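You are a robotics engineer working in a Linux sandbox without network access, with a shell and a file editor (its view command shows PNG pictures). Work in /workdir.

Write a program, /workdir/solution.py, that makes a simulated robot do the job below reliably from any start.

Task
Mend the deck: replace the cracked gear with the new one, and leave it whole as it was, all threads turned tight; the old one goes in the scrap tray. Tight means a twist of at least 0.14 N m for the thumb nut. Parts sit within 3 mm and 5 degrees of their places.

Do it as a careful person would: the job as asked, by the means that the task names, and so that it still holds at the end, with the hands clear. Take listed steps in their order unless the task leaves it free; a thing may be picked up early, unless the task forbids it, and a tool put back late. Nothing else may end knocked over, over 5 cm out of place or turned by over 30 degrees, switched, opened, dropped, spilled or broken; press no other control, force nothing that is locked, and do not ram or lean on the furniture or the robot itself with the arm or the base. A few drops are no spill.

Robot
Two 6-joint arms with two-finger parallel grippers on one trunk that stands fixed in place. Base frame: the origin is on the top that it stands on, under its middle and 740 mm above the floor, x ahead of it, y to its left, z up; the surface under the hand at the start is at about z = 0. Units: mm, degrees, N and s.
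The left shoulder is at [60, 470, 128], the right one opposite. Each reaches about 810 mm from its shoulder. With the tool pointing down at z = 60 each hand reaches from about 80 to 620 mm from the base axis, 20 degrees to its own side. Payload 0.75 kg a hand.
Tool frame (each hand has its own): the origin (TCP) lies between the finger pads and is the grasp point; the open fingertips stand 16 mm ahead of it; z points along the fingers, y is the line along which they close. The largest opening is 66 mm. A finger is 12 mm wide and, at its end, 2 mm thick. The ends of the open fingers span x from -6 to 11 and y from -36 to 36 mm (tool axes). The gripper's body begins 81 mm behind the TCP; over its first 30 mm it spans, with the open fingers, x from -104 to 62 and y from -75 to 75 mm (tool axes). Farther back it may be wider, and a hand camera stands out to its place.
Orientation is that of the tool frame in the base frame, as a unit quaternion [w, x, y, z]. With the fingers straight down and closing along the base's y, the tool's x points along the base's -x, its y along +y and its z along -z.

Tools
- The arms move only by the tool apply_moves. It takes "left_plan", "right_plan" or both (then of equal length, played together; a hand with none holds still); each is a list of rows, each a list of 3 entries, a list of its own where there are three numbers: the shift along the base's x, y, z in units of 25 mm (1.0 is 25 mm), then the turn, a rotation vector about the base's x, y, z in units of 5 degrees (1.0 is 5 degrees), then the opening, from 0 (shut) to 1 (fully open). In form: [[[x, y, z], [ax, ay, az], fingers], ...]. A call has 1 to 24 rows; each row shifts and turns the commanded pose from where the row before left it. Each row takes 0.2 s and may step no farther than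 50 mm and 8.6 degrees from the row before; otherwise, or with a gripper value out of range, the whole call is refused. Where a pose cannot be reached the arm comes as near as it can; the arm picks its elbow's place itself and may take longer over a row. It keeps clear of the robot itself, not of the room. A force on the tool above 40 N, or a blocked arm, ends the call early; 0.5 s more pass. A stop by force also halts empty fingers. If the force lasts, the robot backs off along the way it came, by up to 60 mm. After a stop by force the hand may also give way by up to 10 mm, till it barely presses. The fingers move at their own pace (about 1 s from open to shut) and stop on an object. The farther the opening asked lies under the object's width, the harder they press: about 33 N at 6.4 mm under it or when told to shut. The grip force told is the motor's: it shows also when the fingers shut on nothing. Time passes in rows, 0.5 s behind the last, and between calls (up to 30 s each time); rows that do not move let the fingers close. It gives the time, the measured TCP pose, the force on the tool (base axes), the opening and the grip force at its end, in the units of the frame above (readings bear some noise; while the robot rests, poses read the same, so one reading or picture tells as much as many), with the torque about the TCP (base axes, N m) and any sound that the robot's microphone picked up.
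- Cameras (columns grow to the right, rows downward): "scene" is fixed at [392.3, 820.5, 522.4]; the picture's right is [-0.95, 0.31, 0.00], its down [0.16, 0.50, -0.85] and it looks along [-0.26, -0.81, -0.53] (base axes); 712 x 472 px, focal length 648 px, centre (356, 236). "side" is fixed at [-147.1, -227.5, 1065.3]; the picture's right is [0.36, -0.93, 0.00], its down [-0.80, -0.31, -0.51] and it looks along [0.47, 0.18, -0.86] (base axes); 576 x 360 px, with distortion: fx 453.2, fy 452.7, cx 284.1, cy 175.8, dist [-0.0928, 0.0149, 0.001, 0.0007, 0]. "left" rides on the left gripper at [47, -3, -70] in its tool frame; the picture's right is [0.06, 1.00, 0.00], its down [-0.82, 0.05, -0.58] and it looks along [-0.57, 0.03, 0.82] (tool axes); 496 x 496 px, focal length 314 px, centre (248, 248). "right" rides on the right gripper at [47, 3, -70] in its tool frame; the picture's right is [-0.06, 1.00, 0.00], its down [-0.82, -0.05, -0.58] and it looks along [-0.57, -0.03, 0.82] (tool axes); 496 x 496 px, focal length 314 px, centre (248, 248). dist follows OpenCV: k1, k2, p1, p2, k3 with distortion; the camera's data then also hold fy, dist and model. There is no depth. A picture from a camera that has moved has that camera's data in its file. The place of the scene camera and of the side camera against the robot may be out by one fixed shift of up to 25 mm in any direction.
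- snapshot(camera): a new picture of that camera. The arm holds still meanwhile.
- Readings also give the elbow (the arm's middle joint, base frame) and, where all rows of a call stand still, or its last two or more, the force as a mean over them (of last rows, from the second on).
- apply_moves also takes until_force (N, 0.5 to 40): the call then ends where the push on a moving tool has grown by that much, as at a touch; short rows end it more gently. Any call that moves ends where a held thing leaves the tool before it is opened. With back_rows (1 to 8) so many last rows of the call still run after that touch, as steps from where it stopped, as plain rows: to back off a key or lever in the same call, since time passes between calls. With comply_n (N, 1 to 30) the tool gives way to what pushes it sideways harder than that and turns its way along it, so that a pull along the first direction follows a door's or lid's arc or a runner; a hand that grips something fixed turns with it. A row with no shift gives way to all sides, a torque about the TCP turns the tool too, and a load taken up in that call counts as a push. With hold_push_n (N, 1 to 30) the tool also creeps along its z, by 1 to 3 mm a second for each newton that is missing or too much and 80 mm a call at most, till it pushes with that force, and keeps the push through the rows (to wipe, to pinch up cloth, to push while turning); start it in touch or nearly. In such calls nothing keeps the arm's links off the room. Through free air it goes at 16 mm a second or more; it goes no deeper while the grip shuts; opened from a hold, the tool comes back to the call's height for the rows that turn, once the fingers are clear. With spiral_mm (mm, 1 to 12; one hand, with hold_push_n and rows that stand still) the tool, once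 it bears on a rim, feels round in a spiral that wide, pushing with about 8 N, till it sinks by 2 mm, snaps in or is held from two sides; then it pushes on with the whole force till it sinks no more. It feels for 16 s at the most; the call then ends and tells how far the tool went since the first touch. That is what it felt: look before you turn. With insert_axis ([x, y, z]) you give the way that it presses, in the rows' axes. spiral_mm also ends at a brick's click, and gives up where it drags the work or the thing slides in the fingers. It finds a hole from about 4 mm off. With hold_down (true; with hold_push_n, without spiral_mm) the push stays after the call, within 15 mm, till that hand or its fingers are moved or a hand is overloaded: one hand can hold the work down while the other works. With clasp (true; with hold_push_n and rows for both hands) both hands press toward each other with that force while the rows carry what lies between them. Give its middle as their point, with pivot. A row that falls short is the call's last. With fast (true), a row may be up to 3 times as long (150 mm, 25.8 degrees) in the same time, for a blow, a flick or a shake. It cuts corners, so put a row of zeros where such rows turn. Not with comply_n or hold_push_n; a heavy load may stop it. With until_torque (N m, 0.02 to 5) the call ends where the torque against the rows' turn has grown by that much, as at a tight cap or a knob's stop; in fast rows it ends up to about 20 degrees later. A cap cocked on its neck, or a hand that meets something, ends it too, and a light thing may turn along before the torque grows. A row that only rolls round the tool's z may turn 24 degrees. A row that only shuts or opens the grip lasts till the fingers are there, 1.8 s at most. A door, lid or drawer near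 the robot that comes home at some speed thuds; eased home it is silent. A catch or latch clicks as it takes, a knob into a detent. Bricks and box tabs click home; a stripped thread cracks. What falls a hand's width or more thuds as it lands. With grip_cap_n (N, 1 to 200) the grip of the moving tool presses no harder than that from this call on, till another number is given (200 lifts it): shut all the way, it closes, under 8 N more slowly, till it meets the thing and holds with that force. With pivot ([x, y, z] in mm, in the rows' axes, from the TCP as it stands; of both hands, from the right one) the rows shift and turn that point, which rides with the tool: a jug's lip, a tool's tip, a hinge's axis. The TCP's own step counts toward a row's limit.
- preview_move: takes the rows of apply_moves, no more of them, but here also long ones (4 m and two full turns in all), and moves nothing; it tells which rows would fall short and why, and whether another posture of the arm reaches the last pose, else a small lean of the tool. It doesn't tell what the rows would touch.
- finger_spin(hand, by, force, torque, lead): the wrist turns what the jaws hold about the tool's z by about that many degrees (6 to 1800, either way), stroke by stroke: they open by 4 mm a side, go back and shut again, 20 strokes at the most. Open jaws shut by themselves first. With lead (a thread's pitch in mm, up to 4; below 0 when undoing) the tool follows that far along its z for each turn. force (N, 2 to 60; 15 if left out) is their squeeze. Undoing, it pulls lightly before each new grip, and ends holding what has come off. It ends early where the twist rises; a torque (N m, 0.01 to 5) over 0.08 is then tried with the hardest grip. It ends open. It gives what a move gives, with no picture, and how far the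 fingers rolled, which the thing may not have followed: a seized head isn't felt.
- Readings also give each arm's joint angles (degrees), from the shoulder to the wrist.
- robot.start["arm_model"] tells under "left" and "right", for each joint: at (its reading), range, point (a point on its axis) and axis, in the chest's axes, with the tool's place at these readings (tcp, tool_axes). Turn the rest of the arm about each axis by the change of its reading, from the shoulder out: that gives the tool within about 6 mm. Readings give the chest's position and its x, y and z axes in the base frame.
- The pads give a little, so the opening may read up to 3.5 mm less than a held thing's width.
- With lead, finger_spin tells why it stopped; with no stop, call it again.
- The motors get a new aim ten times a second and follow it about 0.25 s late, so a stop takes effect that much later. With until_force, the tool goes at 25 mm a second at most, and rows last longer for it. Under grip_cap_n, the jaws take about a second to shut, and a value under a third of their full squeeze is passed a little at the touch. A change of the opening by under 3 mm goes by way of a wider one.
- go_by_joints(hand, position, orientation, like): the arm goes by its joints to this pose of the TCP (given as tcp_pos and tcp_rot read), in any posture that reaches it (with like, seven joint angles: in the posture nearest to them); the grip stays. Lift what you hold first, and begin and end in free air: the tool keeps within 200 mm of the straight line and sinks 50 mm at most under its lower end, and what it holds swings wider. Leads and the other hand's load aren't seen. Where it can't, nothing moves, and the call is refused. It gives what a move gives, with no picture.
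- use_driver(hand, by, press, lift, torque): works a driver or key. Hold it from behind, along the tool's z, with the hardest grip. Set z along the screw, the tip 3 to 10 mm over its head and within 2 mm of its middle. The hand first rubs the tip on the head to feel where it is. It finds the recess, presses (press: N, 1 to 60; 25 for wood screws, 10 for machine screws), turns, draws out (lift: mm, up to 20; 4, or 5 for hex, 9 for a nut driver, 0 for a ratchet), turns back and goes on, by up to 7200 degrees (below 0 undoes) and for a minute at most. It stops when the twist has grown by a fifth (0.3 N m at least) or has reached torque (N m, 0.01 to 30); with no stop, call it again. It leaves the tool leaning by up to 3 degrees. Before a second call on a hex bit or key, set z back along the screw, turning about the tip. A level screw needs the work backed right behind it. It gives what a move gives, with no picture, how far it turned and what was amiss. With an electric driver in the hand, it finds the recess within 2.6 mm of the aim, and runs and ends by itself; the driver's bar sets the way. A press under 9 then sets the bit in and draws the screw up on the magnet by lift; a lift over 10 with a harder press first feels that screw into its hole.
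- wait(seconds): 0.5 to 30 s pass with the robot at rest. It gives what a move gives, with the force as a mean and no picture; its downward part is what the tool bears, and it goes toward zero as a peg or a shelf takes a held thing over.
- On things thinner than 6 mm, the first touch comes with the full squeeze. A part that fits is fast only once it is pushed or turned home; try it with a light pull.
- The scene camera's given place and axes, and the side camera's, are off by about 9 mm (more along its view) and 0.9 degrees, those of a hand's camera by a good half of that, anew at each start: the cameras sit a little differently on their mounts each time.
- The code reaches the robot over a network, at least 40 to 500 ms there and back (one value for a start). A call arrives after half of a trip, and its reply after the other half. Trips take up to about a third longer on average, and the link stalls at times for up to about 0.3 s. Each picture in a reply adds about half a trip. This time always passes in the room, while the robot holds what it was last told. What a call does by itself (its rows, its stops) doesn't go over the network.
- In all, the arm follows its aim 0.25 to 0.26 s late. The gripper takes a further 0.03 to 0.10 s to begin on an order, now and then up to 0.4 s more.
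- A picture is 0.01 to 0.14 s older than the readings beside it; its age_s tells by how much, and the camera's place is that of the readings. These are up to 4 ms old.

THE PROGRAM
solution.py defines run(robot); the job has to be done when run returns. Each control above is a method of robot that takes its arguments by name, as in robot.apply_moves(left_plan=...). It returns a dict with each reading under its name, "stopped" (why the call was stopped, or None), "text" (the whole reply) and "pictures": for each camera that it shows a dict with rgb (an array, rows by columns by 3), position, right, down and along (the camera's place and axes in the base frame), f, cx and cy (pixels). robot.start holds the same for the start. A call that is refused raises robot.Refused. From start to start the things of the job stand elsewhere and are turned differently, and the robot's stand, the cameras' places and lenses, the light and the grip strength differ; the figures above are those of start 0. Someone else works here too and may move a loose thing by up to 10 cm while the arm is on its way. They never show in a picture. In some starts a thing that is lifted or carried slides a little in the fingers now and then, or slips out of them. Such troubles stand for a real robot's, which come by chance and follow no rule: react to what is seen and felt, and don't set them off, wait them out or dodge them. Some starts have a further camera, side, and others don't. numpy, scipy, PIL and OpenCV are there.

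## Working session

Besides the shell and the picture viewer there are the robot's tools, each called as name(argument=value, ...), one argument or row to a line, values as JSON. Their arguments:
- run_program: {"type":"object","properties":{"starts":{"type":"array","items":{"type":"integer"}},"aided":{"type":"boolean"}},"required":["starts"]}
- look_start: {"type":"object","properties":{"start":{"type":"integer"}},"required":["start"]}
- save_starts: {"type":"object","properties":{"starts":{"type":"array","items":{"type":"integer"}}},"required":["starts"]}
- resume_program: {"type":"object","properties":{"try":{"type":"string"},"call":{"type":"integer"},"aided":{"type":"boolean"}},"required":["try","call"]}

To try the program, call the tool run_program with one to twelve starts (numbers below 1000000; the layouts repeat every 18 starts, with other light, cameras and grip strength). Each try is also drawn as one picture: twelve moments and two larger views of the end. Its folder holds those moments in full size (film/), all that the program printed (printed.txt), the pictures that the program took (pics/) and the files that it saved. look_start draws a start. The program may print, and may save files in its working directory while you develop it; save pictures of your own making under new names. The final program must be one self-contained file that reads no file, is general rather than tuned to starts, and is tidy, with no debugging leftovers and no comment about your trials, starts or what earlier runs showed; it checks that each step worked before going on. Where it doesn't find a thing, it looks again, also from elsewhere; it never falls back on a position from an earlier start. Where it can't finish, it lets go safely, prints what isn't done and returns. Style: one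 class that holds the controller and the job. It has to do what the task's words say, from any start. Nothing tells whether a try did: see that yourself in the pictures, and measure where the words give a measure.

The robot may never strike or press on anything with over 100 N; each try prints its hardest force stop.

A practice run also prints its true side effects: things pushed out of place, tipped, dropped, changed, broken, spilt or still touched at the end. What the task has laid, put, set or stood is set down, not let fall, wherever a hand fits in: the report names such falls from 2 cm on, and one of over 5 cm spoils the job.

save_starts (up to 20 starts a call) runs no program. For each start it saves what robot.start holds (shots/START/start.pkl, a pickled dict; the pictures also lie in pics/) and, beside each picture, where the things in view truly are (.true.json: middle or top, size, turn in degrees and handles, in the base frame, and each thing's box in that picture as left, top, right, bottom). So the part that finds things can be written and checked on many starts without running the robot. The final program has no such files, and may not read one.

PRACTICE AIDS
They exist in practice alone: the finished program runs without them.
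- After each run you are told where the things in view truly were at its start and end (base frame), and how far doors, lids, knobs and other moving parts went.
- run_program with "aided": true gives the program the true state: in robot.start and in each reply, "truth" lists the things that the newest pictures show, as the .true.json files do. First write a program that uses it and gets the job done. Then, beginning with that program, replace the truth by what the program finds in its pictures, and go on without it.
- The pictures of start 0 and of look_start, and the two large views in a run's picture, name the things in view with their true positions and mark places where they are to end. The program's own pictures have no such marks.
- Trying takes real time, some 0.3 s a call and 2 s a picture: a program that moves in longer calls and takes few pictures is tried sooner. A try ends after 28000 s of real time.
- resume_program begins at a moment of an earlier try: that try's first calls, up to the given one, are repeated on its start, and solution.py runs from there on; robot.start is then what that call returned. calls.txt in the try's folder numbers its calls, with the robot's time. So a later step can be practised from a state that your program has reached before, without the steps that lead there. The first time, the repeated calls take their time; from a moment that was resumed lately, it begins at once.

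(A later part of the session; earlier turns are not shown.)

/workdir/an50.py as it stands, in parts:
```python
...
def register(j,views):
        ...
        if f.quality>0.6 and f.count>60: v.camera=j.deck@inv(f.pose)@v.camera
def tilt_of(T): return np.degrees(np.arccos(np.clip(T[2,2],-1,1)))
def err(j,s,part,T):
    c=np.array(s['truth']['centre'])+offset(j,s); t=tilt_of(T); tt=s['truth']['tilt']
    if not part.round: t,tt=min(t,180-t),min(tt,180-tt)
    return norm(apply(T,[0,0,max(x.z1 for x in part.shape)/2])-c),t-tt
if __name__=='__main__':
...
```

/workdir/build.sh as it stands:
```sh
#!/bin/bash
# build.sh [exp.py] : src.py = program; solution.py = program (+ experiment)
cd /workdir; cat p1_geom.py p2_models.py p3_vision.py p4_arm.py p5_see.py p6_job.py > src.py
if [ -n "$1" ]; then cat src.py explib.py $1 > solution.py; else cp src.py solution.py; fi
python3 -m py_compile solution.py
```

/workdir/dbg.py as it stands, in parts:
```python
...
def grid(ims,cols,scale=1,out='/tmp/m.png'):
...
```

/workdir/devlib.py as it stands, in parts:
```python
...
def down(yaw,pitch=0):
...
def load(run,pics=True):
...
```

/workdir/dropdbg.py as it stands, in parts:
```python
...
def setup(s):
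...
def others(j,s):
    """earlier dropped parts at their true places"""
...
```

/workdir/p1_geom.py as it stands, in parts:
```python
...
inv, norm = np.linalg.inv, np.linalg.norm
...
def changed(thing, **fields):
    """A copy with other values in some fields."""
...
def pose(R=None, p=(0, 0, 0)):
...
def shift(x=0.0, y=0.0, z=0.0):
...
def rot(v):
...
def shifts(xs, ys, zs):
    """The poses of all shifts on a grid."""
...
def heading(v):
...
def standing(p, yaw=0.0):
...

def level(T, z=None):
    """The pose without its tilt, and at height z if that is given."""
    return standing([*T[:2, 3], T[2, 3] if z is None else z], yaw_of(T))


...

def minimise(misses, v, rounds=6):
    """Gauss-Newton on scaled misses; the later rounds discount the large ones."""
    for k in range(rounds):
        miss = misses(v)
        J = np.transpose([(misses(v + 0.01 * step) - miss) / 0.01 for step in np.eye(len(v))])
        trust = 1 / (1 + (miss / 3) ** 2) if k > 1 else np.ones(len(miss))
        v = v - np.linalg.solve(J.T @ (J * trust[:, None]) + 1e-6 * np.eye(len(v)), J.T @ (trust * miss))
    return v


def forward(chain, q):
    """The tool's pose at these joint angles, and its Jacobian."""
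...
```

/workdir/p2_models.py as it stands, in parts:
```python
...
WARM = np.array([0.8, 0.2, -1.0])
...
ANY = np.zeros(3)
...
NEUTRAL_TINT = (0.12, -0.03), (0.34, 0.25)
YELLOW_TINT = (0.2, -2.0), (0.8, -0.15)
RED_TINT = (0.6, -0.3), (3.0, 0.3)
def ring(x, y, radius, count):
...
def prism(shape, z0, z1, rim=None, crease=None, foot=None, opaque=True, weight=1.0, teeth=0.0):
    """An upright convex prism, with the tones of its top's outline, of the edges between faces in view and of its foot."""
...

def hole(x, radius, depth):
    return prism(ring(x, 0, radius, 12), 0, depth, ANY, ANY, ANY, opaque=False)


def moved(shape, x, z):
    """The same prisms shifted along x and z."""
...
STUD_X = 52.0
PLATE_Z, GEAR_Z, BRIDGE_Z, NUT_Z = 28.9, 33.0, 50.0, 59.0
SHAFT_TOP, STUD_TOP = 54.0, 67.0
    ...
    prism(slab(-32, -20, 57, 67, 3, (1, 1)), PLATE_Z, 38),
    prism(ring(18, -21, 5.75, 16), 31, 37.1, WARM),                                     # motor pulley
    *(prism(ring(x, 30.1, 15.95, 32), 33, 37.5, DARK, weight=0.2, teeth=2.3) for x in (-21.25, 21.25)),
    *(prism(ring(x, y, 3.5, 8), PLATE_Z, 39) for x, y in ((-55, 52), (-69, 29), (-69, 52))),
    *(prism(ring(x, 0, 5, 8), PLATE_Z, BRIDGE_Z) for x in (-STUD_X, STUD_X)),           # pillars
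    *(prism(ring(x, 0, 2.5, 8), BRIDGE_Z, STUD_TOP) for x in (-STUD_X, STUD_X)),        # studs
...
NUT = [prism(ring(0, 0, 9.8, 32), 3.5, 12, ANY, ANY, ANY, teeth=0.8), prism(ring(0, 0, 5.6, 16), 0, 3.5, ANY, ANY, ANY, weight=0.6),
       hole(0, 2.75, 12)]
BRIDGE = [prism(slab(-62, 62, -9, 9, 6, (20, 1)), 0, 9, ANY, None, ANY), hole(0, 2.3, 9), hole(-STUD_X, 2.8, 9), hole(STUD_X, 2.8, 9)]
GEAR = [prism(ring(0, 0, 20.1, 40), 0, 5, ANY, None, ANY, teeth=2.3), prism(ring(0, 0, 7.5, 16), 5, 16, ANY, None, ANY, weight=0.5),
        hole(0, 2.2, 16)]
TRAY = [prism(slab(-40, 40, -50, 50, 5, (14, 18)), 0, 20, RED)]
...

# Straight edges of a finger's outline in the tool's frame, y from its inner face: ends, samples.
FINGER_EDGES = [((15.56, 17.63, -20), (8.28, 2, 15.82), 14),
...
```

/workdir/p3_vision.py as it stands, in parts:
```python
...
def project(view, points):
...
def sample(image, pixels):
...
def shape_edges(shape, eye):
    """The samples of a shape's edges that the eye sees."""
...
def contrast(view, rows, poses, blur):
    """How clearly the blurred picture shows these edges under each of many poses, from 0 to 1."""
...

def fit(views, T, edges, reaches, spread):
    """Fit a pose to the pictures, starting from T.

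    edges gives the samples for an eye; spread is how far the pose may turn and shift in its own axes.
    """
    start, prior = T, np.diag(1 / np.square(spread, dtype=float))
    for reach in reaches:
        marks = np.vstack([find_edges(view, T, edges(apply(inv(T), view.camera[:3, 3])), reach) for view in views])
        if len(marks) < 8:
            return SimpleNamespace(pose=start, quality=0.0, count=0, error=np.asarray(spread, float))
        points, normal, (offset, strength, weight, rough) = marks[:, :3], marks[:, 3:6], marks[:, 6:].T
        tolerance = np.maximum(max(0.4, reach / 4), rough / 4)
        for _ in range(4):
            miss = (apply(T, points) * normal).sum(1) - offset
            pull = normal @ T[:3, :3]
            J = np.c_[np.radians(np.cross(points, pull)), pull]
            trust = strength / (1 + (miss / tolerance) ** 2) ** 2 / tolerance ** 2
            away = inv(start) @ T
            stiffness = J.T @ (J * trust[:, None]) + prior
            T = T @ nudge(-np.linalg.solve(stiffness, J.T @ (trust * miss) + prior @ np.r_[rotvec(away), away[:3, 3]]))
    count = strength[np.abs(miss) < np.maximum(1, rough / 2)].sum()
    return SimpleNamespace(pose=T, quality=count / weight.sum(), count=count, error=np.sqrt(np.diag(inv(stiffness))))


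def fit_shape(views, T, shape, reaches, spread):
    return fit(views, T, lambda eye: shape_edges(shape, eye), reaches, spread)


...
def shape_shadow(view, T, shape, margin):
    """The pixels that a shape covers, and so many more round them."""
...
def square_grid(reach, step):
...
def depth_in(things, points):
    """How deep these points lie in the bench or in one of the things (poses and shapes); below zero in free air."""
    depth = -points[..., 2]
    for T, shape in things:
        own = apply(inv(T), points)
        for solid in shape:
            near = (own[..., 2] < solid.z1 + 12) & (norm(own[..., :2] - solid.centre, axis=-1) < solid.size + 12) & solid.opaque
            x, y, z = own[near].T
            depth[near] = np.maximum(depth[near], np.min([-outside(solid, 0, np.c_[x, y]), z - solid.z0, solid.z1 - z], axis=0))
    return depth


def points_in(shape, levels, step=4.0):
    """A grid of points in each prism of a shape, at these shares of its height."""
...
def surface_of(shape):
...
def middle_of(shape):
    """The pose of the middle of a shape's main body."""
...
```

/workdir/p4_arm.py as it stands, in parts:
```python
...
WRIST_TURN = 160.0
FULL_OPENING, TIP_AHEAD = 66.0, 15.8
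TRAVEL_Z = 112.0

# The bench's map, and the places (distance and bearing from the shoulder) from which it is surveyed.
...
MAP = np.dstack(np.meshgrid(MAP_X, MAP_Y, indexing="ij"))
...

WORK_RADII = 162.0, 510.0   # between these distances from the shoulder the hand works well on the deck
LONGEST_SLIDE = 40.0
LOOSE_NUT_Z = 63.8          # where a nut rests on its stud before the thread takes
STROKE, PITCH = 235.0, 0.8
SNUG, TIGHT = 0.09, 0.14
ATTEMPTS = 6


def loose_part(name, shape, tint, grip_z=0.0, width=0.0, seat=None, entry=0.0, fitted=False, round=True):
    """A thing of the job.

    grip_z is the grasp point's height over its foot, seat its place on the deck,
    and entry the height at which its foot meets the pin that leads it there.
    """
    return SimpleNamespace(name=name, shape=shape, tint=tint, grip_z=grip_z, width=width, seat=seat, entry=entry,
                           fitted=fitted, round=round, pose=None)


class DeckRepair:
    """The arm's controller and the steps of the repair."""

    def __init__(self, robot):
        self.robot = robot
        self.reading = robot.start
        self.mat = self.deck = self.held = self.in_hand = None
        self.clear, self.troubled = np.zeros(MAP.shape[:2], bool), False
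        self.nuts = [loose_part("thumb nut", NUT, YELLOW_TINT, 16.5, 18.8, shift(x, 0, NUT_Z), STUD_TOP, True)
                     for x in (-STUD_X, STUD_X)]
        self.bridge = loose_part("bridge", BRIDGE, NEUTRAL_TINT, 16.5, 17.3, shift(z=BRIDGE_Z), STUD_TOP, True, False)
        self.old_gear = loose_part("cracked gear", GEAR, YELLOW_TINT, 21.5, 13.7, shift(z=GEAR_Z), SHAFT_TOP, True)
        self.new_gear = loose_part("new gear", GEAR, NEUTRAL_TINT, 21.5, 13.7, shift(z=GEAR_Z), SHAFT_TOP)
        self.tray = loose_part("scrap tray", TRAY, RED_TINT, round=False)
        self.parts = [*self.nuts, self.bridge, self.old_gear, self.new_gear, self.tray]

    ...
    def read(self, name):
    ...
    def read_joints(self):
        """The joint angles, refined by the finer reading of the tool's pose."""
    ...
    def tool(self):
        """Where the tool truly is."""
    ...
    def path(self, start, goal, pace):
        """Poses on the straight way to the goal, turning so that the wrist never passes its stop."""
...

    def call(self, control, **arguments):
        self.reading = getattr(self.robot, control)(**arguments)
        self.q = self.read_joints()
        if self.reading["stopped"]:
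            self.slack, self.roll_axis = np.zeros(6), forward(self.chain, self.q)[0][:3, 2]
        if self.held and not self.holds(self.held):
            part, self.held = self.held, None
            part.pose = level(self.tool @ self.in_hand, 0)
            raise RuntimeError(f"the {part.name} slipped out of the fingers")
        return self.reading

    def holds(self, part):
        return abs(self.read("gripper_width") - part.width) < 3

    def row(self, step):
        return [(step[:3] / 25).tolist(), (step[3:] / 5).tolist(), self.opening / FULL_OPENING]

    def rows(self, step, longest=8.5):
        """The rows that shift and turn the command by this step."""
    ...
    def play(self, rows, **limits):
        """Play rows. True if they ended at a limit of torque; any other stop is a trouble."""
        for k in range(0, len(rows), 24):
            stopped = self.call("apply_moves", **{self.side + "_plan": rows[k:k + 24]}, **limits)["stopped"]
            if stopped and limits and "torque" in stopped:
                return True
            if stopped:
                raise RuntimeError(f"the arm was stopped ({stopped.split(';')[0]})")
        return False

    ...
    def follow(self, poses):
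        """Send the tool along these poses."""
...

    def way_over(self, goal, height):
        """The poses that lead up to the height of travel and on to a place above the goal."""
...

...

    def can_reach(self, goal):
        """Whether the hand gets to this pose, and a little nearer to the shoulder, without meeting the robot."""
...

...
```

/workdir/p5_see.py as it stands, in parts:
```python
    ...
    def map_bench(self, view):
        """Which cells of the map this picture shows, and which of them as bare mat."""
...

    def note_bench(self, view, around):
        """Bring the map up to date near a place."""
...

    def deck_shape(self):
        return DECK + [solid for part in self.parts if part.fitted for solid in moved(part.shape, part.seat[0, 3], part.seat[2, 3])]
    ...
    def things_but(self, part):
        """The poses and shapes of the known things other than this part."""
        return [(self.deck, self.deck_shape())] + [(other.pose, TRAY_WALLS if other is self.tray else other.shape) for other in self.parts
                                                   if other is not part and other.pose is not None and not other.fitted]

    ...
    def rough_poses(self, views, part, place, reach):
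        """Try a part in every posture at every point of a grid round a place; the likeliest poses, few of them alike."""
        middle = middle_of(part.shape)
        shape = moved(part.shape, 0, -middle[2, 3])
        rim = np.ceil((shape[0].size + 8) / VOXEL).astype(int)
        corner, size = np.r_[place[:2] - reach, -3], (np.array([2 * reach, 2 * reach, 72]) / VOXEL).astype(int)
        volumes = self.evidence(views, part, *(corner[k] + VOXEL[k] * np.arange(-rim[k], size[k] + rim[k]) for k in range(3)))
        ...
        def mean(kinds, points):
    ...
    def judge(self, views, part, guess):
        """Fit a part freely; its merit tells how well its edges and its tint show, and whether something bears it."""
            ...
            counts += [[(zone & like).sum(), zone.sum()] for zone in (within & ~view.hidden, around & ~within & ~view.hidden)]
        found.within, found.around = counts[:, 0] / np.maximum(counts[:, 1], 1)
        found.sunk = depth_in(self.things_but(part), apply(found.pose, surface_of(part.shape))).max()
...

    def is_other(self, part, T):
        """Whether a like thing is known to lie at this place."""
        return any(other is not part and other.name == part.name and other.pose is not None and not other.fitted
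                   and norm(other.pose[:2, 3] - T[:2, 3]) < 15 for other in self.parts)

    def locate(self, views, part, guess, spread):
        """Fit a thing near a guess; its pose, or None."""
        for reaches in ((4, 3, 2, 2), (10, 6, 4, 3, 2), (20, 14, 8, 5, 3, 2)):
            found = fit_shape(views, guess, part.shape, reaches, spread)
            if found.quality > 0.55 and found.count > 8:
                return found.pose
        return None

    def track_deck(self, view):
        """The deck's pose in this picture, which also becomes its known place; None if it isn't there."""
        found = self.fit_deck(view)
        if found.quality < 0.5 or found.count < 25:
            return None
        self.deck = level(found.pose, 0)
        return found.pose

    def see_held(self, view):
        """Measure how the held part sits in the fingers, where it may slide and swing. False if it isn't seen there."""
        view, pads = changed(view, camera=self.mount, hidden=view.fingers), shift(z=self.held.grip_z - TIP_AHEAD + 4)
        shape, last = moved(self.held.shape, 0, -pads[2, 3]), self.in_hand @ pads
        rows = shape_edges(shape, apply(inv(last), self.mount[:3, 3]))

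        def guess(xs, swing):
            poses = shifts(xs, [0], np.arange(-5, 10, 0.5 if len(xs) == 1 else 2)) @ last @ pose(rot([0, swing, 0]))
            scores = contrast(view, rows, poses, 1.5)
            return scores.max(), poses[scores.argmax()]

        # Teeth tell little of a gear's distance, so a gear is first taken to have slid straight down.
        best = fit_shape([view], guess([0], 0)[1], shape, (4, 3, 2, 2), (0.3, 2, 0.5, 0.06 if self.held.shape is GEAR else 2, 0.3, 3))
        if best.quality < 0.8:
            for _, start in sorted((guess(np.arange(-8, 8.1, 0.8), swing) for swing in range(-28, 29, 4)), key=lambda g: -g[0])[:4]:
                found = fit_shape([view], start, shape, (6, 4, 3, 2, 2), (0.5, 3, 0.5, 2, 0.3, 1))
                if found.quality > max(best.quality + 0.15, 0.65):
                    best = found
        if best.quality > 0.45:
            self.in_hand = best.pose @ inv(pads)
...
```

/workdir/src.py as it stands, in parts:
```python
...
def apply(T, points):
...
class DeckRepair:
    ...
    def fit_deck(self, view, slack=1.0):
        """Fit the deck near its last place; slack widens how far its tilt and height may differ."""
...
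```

View /tmp/m.png

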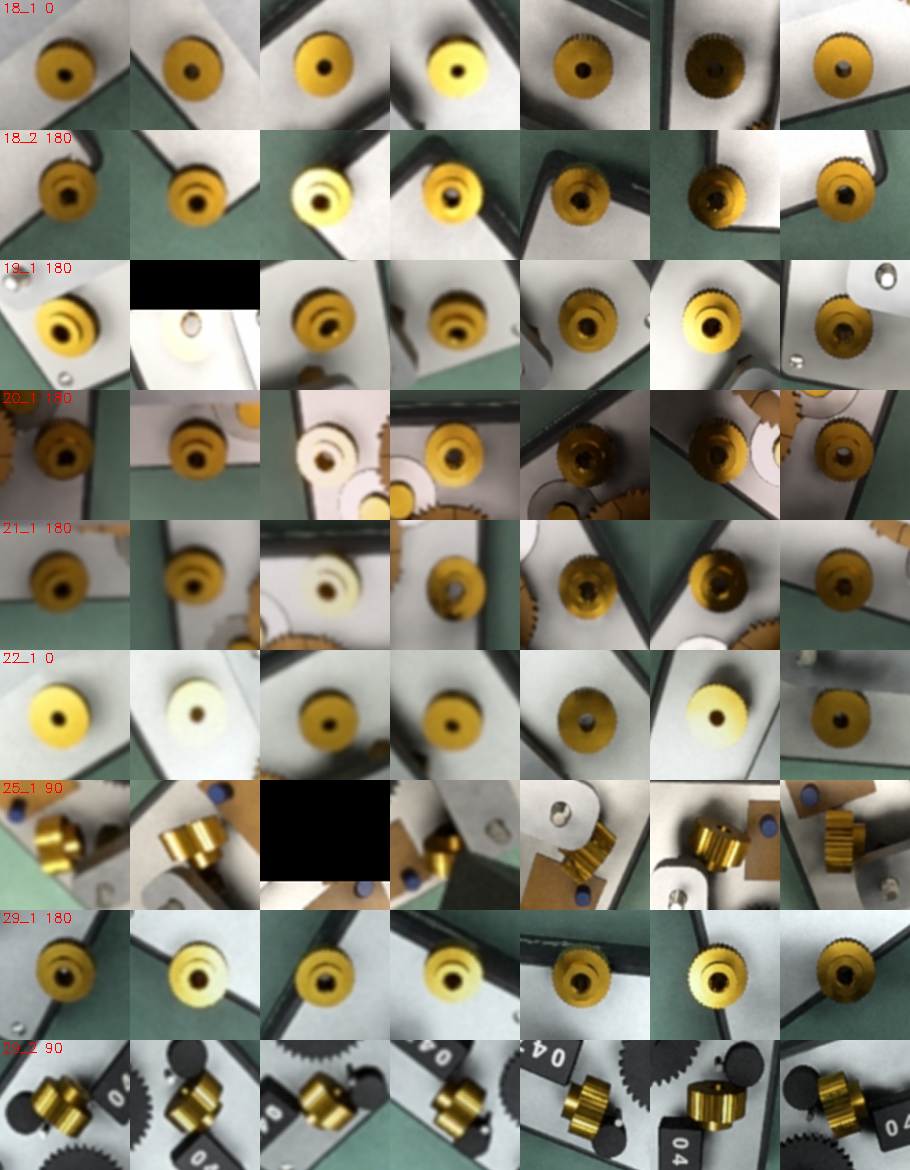

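```bash
cd /workdir && python3 - <<'E'
import re
s=open('p2_models.py').read()
s=s.replace('''def hole(x, radius, depth):
    return prism(ring(x, 0, radius, 12), 0, depth, ANY, ANY, ANY, opaque=False)''','''def hole(x, radius, z0, z1):
    return prism(ring(x, 0, radius, 12), z0, z1, ANY, ANY, ANY, opaque=False)''')
s=s.replace('''       hole(0, 2.75, 12)]''','''       hole(0, 2.6, 6, 12), hole(0, 3.4, 0, 3)]''')
s=s.replace("hole(0, 2.3, 9), hole(-STUD_X, 2.8, 9), hole(STUD_X, 2.8, 9)]","hole(0, 2.3, 0, 9), hole(-STUD_X, 2.8, 0, 9), hole(STUD_X, 2.8, 0, 9)]")
s=s.replace("hole(0, 2.2, 16)]","hole(0, 2.2, 0, 16)]")
open('p2_models.py','w').write(s)
s=open('p3_vision.py').read()
s=s.replace("z - solid.z0, solid.z1 - z], axis=0))","z - min(solid.z0, solid.z1 - 8), solid.z1 - z], axis=0))")
open('p3_vision.py','w').write(s)
s=open('p5_see.py').read()
a=s.index("        found.within, found.around = counts"); b=s.index("    def is_other")
s=s[:a]+'''        within, around = counts[:, 0] / np.maximum(counts[:, 1], 1)
        sunk, inner = (depth_in(self.things_but(part), apply(found.pose, points)) for points in (surface_of(part.shape), points_in(part.shape, [0.5])))
        found.merit = (found.quality - 0.3 * (1 - within) - 0.15 * around - np.mean(inner > 1)
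                       - np.interp(sunk.max(), (-7, -1, 1.5, 7), (0.25, 0, 0, 0.4)))
        found.dbg = within, around, sunk.max()
        return found

'''+s[b:]
open('p5_see.py','w').write(s)
E
./build.sh
cat > an53.py <<'E'
from an50 import *
res={**pickle.load(open('rough0.pkl','rb')),**pickle.load(open('rough1.pkl','rb'))}
d=lambda f:'m%.2f q%.2f s%+.1f'%(f.merit,f.quality,f.dbg[2]) if f else 'None'
for s in S:
    if (s['name'],'H') not in res or s['part'] not in eval(sys.argv[1]): continue
    j,part,H,C=setup(s); others(j,s); register(j,H); register(j,C); o=''
    for tag,V in (('H',H),('C',C)):
        F=[j.judge(V,part,f.pose) for f in sorted(res[s['name'],tag],key=lambda f:-f.quality)[:14]]
        for f in F: f.err=err(j,s,part,f.pose)
        ok=lambda f:f.err[0]<6 and abs(f.err[1])<16
        m=lambda f:f.merit
        g=max([f for f in F if ok(f)],key=m,default=None); b=max([f for f in F if not ok(f)],key=m,default=None)
        o+=' %s %s| %.2f e%.0f %+.0f %s'%(tag,d(g),m(b),*b.err,'!!' if g is None or m(b)>m(g)-.05 else '  ')
    print(s['name'],'%3d'%s['truth']['tilt'],o,flush=True)
E
time python3 an53.py '(0,1)'
```

```text
18_1   0  H m0.94 q0.97 s-0.3| 0.58 e2 +46    C m0.89 q0.92 s-0.8| 0.50 e3 +180   
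18_2 180  H m0.78 q0.82 s+0.6| 0.67 e3 -163    C m0.79 q0.82 s-0.1| 0.57 e4 -179   
19_1 180  H m0.72 q0.85 s-0.3| 0.35 e4 -167    C m0.79 q0.82 s-0.3| 0.39 e4 -179   
20_1 180  H m0.76 q0.85 s-0.5| 0.46 e2 -140    C None| 0.66 e4 -179 !!
20_2 180  H m0.82 q0.86 s-0.2| 0.42 e4 -179    C m0.76 q0.79 s-0.0| 0.42 e4 -179   
21_1 180  H m0.58 q0.69 s+0.8| 0.53 e4 -170    C m0.59 q0.62 s+0.3| 0.28 e32 -109   
22_1   0  H m0.81 q0.92 s-0.2| 0.42 e3 +176    C m0.76 q0.83 s-0.4| 0.37 e4 +33   
22_2   0  H m0.65 q0.77 s-0.3| 0.38 e3 +177    C m0.53 q0.65 s-0.2| 0.20 e4 +37   
23_1 136  H m0.80 q0.84 s+0.2| 0.63 e4 -92    C m0.71 q0.77 s+0.1| 0.32 e6 -29   
25_1  90  H m0.31 q0.48 s-0.4| 0.34 e6 -12 !! C m0.55 q0.66 s-0.2| 0.29 e5 +69   
26_1   0  H m0.83 q0.95 s-0.7| 0.42 e3 +178    C m0.89 q0.92 s-0.8| 0.48 e2 +29   
26_2 180  H m0.71 q0.84 s-0.2| 0.41 e4 -179    C m0.64 q0.70 s-0.2| 0.30 e4 -178   
28_2   0  H m0.84 q0.92 s-1.1| 0.45 e3 +40    C m0.87 q0.90 s-1.1| 0.46 e5 +179   
29_1 180  H m0.83 q0.88 s-0.0| 0.54 e4 -179    C m0.81 q0.83 s-0.1| 0.57 e5 -180   
29_2  90  H m0.79 q0.83 s-0.2| 0.48 e4 -65    C m0.46 q0.56 s+0.7| 0.36 e2 +50   
32_1 180  H m0.76 q0.79 s+0.5| 0.63 e4 -172    C m0.72 q0.76 s-0.1| 0.36 e5 -179   
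32_2 180  H None| 0.55 e4 -116 !! C m0.79 q0.82 s+0.9| 0.42 e2 -164   
34_1   0  H m0.96 q0.99 s-0.7| 0.57 e3 +179    C m0.92 q0.94 s-0.7| 0.54 e1 +27   
real	0m58.930s
user	0m57.592s
sys	0m0.273s
```

```bash
cd /workdir && cat > an54.py <<'E'
from dropdbg import *
ims=[]
for s in S:
    if s['name'] in ('18_1','22_4','34_5','26_3'):
        j,part,H,C=setup(s); best=max(H,key=lambda v:j.fit_deck(v).count); f=j.fit_deck(best,3)
        g=square_grid(100,0.45); P=apply(f.pose,np.dstack([g[...,1],-g[...,0]+14,0*g[...,0]+31])); im=sample(best.image,project(best,P))[...,::-1].clip(0,255).astype(np.uint8).copy()
        for x in (-52,52): cv2.circle(im,(int((x+100)/.45),int((28+14+100)/.45)),int(9.8/.45),(0,0,255),1)
        cv2.circle(im,(int((18+100)/.45),int((21+14+100)/.45)),int(11/.45),(255,0,0),1)
        ims.append(im[50:-50])
grid(ims,2)
E
python3 an54.py
```

```text
(no output)
```

View /tmp/m.png

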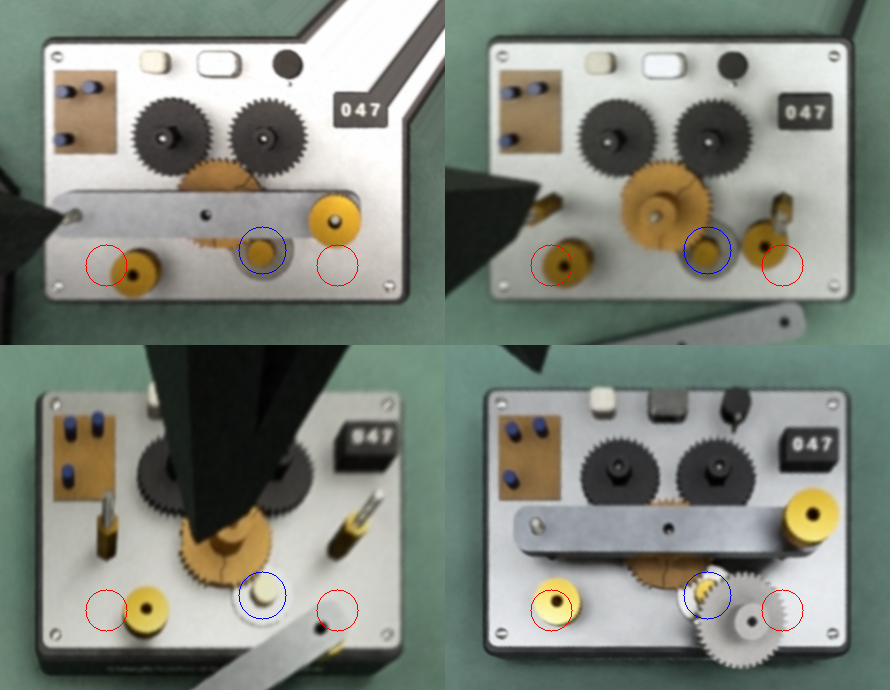

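```bash
cd /workdir && mkdir -p old/v4 && cp p*.py old/v4/
python3 - <<'E'
def sub(f,a,b,n=1):
    s=open(f).read(); assert s.count(a)>=1,(f,a); open(f,'w').write(s.replace(a,b) if n==0 else s.replace(a,b,n))
def cut(f,a,b,new):
    s=open(f).read(); i=s.index(a); k=s.index(b,i) if b else len(s); open(f,'w').write(s[:i]+new+s[k:])

# geometry
sub('p1_geom.py','''def level(T, z=None):''','''def tilt_of(T):
    return np.degrees(np.arccos(np.clip(T[2, 2], -1, 1)))


def level(T, z=None):''')
sub('p1_geom.py','''def minimise(''','''def turned_to(T, line):
    """The pose turned about its own z so that its y comes nearest to this line."""
    return T @ standing([0, 0, 0], heading(line @ T[:3, :3]) - 90)


def minimise(''')

# models
sub('p2_models.py','''    prism(ring(18, -21, 5.75, 16), 31, 37.1, WARM),                                     # motor pulley
''','''    prism(ring(18, -21, 5.75, 16), 31, 37.1, WARM),                                     # motor and its pulley
    prism(ring(18, -21, 13, 12), PLATE_Z, 30.5),
''')
sub('p2_models.py','''teeth=2.3) for x in (-21.25, 21.25)),
''','''teeth=2.3) for x in (-21.25, 21.25)),
    *(prism(ring(x, 30.1, 4.5, 8), 37.5, 49) for x in (-21.25, 21.25)),                 # reels
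''')
open('p2_models.py','a').write('''

def hand_points(width):
    """Points of the hand as it opens round a thing of this width: on the fingers, the body, the camera and the wrist."""
    fingers = [(x, side * (width / 2 + room + share * min(2 + 0.44 * back, 20)), TIP_AHEAD - back)
               for back in (0, 3, 6, 10, 15, 21, 28, 36, 46, 58) for x in np.linspace(-1.5 - 0.36 * back, min(8.3 + 0.2 * back, 17), 5)
               for room, share in ((3, 0), (7, 0), (7, 0.5), (7, 1)) for side in (1, -1)]
    return np.vstack([fingers, *(shifts(*box)[:, :3, 3] for box in (
        (np.linspace(-104, 62, 7), np.linspace(-75, 75, 7), [-81]), ([35, 62], [-20, 0, 20], [-70]), ([-35, 35], [-35, 35], [-140, -200])))])
''')
sub('p2_models.py','''# Straight edges of a finger's''','''FULL_OPENING, TIP_AHEAD = 66.0, 15.8

# Straight edges of a finger's''')
sub('p4_arm.py','''FULL_OPENING, TIP_AHEAD = 66.0, 15.8
''','')

# fitting with a frame for the spread
sub('p3_vision.py','''def fit(views, T, edges, reaches, spread):
    """Fit a pose to the pictures, starting from T.

    edges gives the samples for an eye; spread is how far the pose may turn and shift in its own axes.
    """
    start, prior = T, np.diag(1 / np.square(spread, dtype=float))
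''','''def fit(views, T, edges, reaches, spread, frame=None):
    """Fit a pose to the pictures, starting from T.

    edges gives the samples for an eye; spread is how far the pose may turn and shift in a frame, or else in its own.
    """
    own = np.eye(4) if frame is None else inv(frame) @ T
    R, lever = own[:3, :3], np.radians(np.cross(own[:3, 3], own[:3, :3].T).T)
    scaled = np.block([[R, 0 * R], [lever, R]]) / np.c_[list(spread)]
    start, prior = T, scaled.T @ scaled
''')
sub('p3_vision.py','''def fit_shape(views, T, shape, reaches, spread):
    return fit(views, T, lambda eye: shape_edges(shape, eye), reaches, spread)''','''def fit_shape(views, T, shape, reaches, spread, frame=None):
    return fit(views, T, lambda eye: shape_edges(shape, eye), reaches, spread, frame)''')

# arm
cut('p4_arm.py','WORK_RADII =','class DeckRepair','''WORK_RADII = 162.0, 510.0   # between these distances from the shoulder the hand works well on the deck
LONGEST_SLIDE = 40.0
LEANS = 40.0, 30.0, 45.0    # how far the hand may lean near the bench: sideways, with its camera up, with its camera down
NUT_REST = 54.0, -27.0      # where a nut waits on the deck's plate
LOOSE_NUT_Z = 63.8          # where a nut rests on its stud before the thread takes
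STROKE, PITCH = 235.0, 0.8
SNUG, TIGHT = 0.09, 0.14
ATTEMPTS = 6

# Ways to hold a part, the usual one first: the middle of the hold with y along the closing line,
# the width there, and how far the fingertips pass that middle.
NUT_HOLDS = [(shift(z=7.75), 18.8, 7.05)]
GEAR_HOLDS = [(shift(z=10.5), 13.7, 4.8), (shift(z=2.5), 39.5, 6.0)]
BRIDGE_HOLDS = [(pose(rot([roll, 0, 0]), (x, 0, 4.5)), width, depth)
                for x in (0, -22, 22) for roll, width, depth in ((0, 17.3, 3.8), (90, 8.5, 1.0))]


def loose_part(name, shape, tint, holds=None, seat=None, entry=0.0, fitted=False):
    """A thing of the job.

    seat is its place on the deck, and entry the height at which its foot meets the pin that leads it there.
    pose tells where it lies loose; while that isn't known, leads are the places where it may be.
    """
    middle, width, depth = holds[0] if holds else (np.eye(4), 0.0, 0.0)
    return SimpleNamespace(name=name, shape=shape, tint=tint, holds=holds, width=width, grip_z=middle[2, 3] - depth + TIP_AHEAD,
                           seat=seat, entry=entry, fitted=fitted, round=shape is NUT or shape is GEAR, pose=None, leads=[])


''')
cut('p4_arm.py','        self.mat = self.deck = self.held','        self.parts = [','''        self.mat = self.deck = self.held = self.in_hand = self.width = None
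        self.clear, self.troubled = np.zeros(MAP.shape[:2], bool), False
        self.nuts = [loose_part("thumb nut", NUT, YELLOW_TINT, NUT_HOLDS, shift(x, 0, NUT_Z), STUD_TOP, True) for x in (-STUD_X, STUD_X)]
        self.bridge = loose_part("bridge", BRIDGE, NEUTRAL_TINT, BRIDGE_HOLDS, shift(z=BRIDGE_Z), STUD_TOP, True)
        self.old_gear = loose_part("cracked gear", GEAR, YELLOW_TINT, GEAR_HOLDS, shift(z=GEAR_Z), SHAFT_TOP, True)
        self.new_gear = loose_part("new gear", GEAR, NEUTRAL_TINT, GEAR_HOLDS, shift(z=GEAR_Z), SHAFT_TOP)
        self.tray = loose_part("scrap tray", TRAY, RED_TINT)
''')
cut('p4_arm.py','    def call(self','    def row(self','''    def call(self, control, **arguments):
        start = self.tool[:3, 3]
        self.reading = getattr(self.robot, control)(**arguments)
        self.q = self.read_joints()
        if self.reading["stopped"]:
            self.slack, self.roll_axis = np.zeros(6), forward(self.chain, self.q)[0][:3, 2]
        if self.held and not self.grips(self.width):
            part, self.held, back = self.held, None, start - self.tool[:3, 3]
            way = max(norm(back[:2]), 1)
            part.leads = [self.tool[:3, 3] + back * min(1, far / way) for far in np.arange(40, way + 40, 130)]
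            raise RuntimeError(f"the {part.name} slipped out of the fingers")

    def grips(self, width):
        return abs(self.read("gripper_width") - width) < 3

''')
sub('p4_arm.py','''            stopped = self.call("apply_moves", **{self.side + "_plan": rows[k:k + 24]}, **limits)["stopped"]
''','''            self.call("apply_moves", **{self.side + "_plan": rows[k:k + 24]}, **limits)
            stopped = self.reading["stopped"]
''')
cut('p4_arm.py','    def way_over(self','    def can_reach','''    def way_over(self, goal, height, clear=TRAVEL_Z, pace=40.0):
        """The poses that lead straight up to a clear height, and on to a height above the goal."""
        start, poses = self.tool, []
        if start[2, 3] < clear - 4:
            poses = self.path(start, shift(z=clear - start[2, 3]) @ start, min(pace, 25))
        return poses + self.path(poses[-1] if poses else start, shift(z=height - goal[2, 3]) @ goal, pace)

    def travel(self, goal, height=TRAVEL_Z):
        self.follow(self.way_over(goal, height))

    def carry(self, goal):
        """Bring the held part over a pose of the hand; the shorter the way, the lower and the more slowly."""
        way = norm(goal[:2, 3] - self.tool[:2, 3])
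        height = STUD_TOP + 4 + min(way / 6, 24) + max(T[2, 3] - self.lowest(T) for T in (self.tool, goal))
        self.follow(self.way_over(goal, height, height, np.clip(way / 5, 8, 25)))

    def lowest(self, tool):
        """The height of the lowest point of the held part and of the fingertips, with the tool at this pose."""
        tips = shifts([-1.5, 8.3], np.array([-1, 1]) * (self.width / 2 + 7), [TIP_AHEAD])[:, :3, 3]
        return min(apply(tool @ self.in_hand, surface_of(self.held.shape))[:, 2].min(), apply(tool, tips)[:, 2].min() - 0.6)

''')

# seeing
cut('p5_see.py','    def note_bench','    def deck_shape','''    def note_bench(self, view, around, part=None):
        """Bring the map up to date near a place; what a part that is to be taken away hides counts as bare."""
        seen, mat = self.map_bench(view)
        if part:
            mat |= seen & ~self.map_bench(changed(view, hidden=shape_shadow(view, part.pose, part.shape, 10)))[0]
        self.clear = np.where(seen & (norm(MAP - around[:2, 3], axis=2) < 80), mat, self.clear)

''')
sub('p5_see.py','''if other is not part and other.pose is not None and not other.fitted]''','''if other is not part and other.pose is not None]''')
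sub('p5_see.py','''        middle = middle_of(part.shape)
        found = fit_shape(views, guess @ middle, moved(part.shape, 0, -middle[2, 3]), (5, 3, 2, 2), (12, 8, 3, 3, 3, 3))
        found.pose = found.pose @ inv(middle)
''','''        found = fit_shape(views, guess, part.shape, (5, 3, 2, 2), (12, 8, 3, 3, 3, 3), guess @ middle_of(part.shape))
''')
cut('p5_see.py','    def is_other',None,'''    def is_other(self, part, T):
        """Whether a like thing is known to lie at this place."""
        return any(other is not part and other.name == part.name and other.pose is not None
                   and norm(other.pose[:2, 3] - T[:2, 3]) < 15 for other in self.parts)

    def locate(self, view, part, guess, spread=(0.1, 0.1, 3, 4, 4, 0.5)):
        """Fit a thing near a guess, from which it may differ by a spread in level axes; its pose, or None."""
        for reaches in ((4, 3, 2, 2), (10, 6, 4, 3, 2), (20, 14, 8, 5, 3, 2)):
            found = fit_shape([view], guess, part.shape, reaches, spread, level(guess))
            if found.quality > (0.55 if tilt_of(guess) < 15 else 0.4) and found.count > 8:
                return found.pose
        return None

    def place_deck(self, T):
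        """Note the deck's new place; what lies on it has gone along."""
        for part in self.parts:
            if part.pose is not None and part.pose[2, 3] > PLATE_Z - 5:
                part.pose = level(T, 0) @ inv(self.deck) @ part.pose
        self.deck = level(T, 0)

    def track_deck(self, view):
        """The deck's pose in this picture, which also becomes its known place; None if it isn't there."""
        found = self.fit_deck(view)
        if found.quality < 0.5 or found.count < 25:
            return None
        self.place_deck(found.pose)
        return found.pose

    def see_held(self, view):
        """Measure how the held part sits in the fingers, where it may have slid down. False if it isn't seen there."""
        view, shape = changed(view, camera=self.mount, hidden=view.fingers), self.held.shape
        guesses = shifts([0], [0], np.arange(-5, 10, 0.5)) @ self.in_hand
        scores = contrast(view, shape_edges(shape, apply(inv(self.in_hand), self.mount[:3, 3])), guesses, 1.5)
        # Teeth tell little of a gear's distance, so a gear is taken to slide straight down.
        spread = 0.3, 2, 0.5, 0.06 if shape is GEAR else 2, 0.3, 3
        found = fit_shape([view], guesses[scores.argmax()], shape, (4, 3, 2, 2), spread, shift(z=TIP_AHEAD - 4))
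        if found.quality > 0.45:
            self.in_hand = found.pose
        return found.quality > 0.45

''')
E
grep -n "see_held" runs/023*/trace.txt | head -5; python3 -c "
import json;print(json.load(open('/workdir/start0/pics/000_scene.json')))" | head -c 600
```

```text
runs/023_start27/trace.txt:118:  71 t168 see_held view -> True [  0.98  -0.03 -19.05  -0.06   0.18  -0.  ]
runs/023_start27/trace.txt:179: 124 t294 see_held view -> True [  1.62   0.04 -19.18  -0.1    0.58  -0.  ]
runs/023_start27/trace.txt:217: 147 t330 see_held view -> True [ -0.6   -0.15 -20.03  -0.     0.67   0.2 ]
runs/023_start27/trace.txt:256: 171 t370 see_held view -> True [ -0.16   0.11 -26.89   0.15   1.13  -0.  ]
runs/023_start27/trace.txt:319: 204 t421 see_held view -> True [  0.25  -0.04 -22.98  -0.03   0.56  -0.  ]
{'position': [392.3, 820.5, 522.4], 'right': [-0.9511, 0.309, 0.0], 'down': [0.1634, 0.5029, -0.8487], 'along': [-0.2623, -0.8072, -0.5288], 'f': 648.4, 'cx': 356.0, 'cy': 236.0, 'age_s': 0.029}
```

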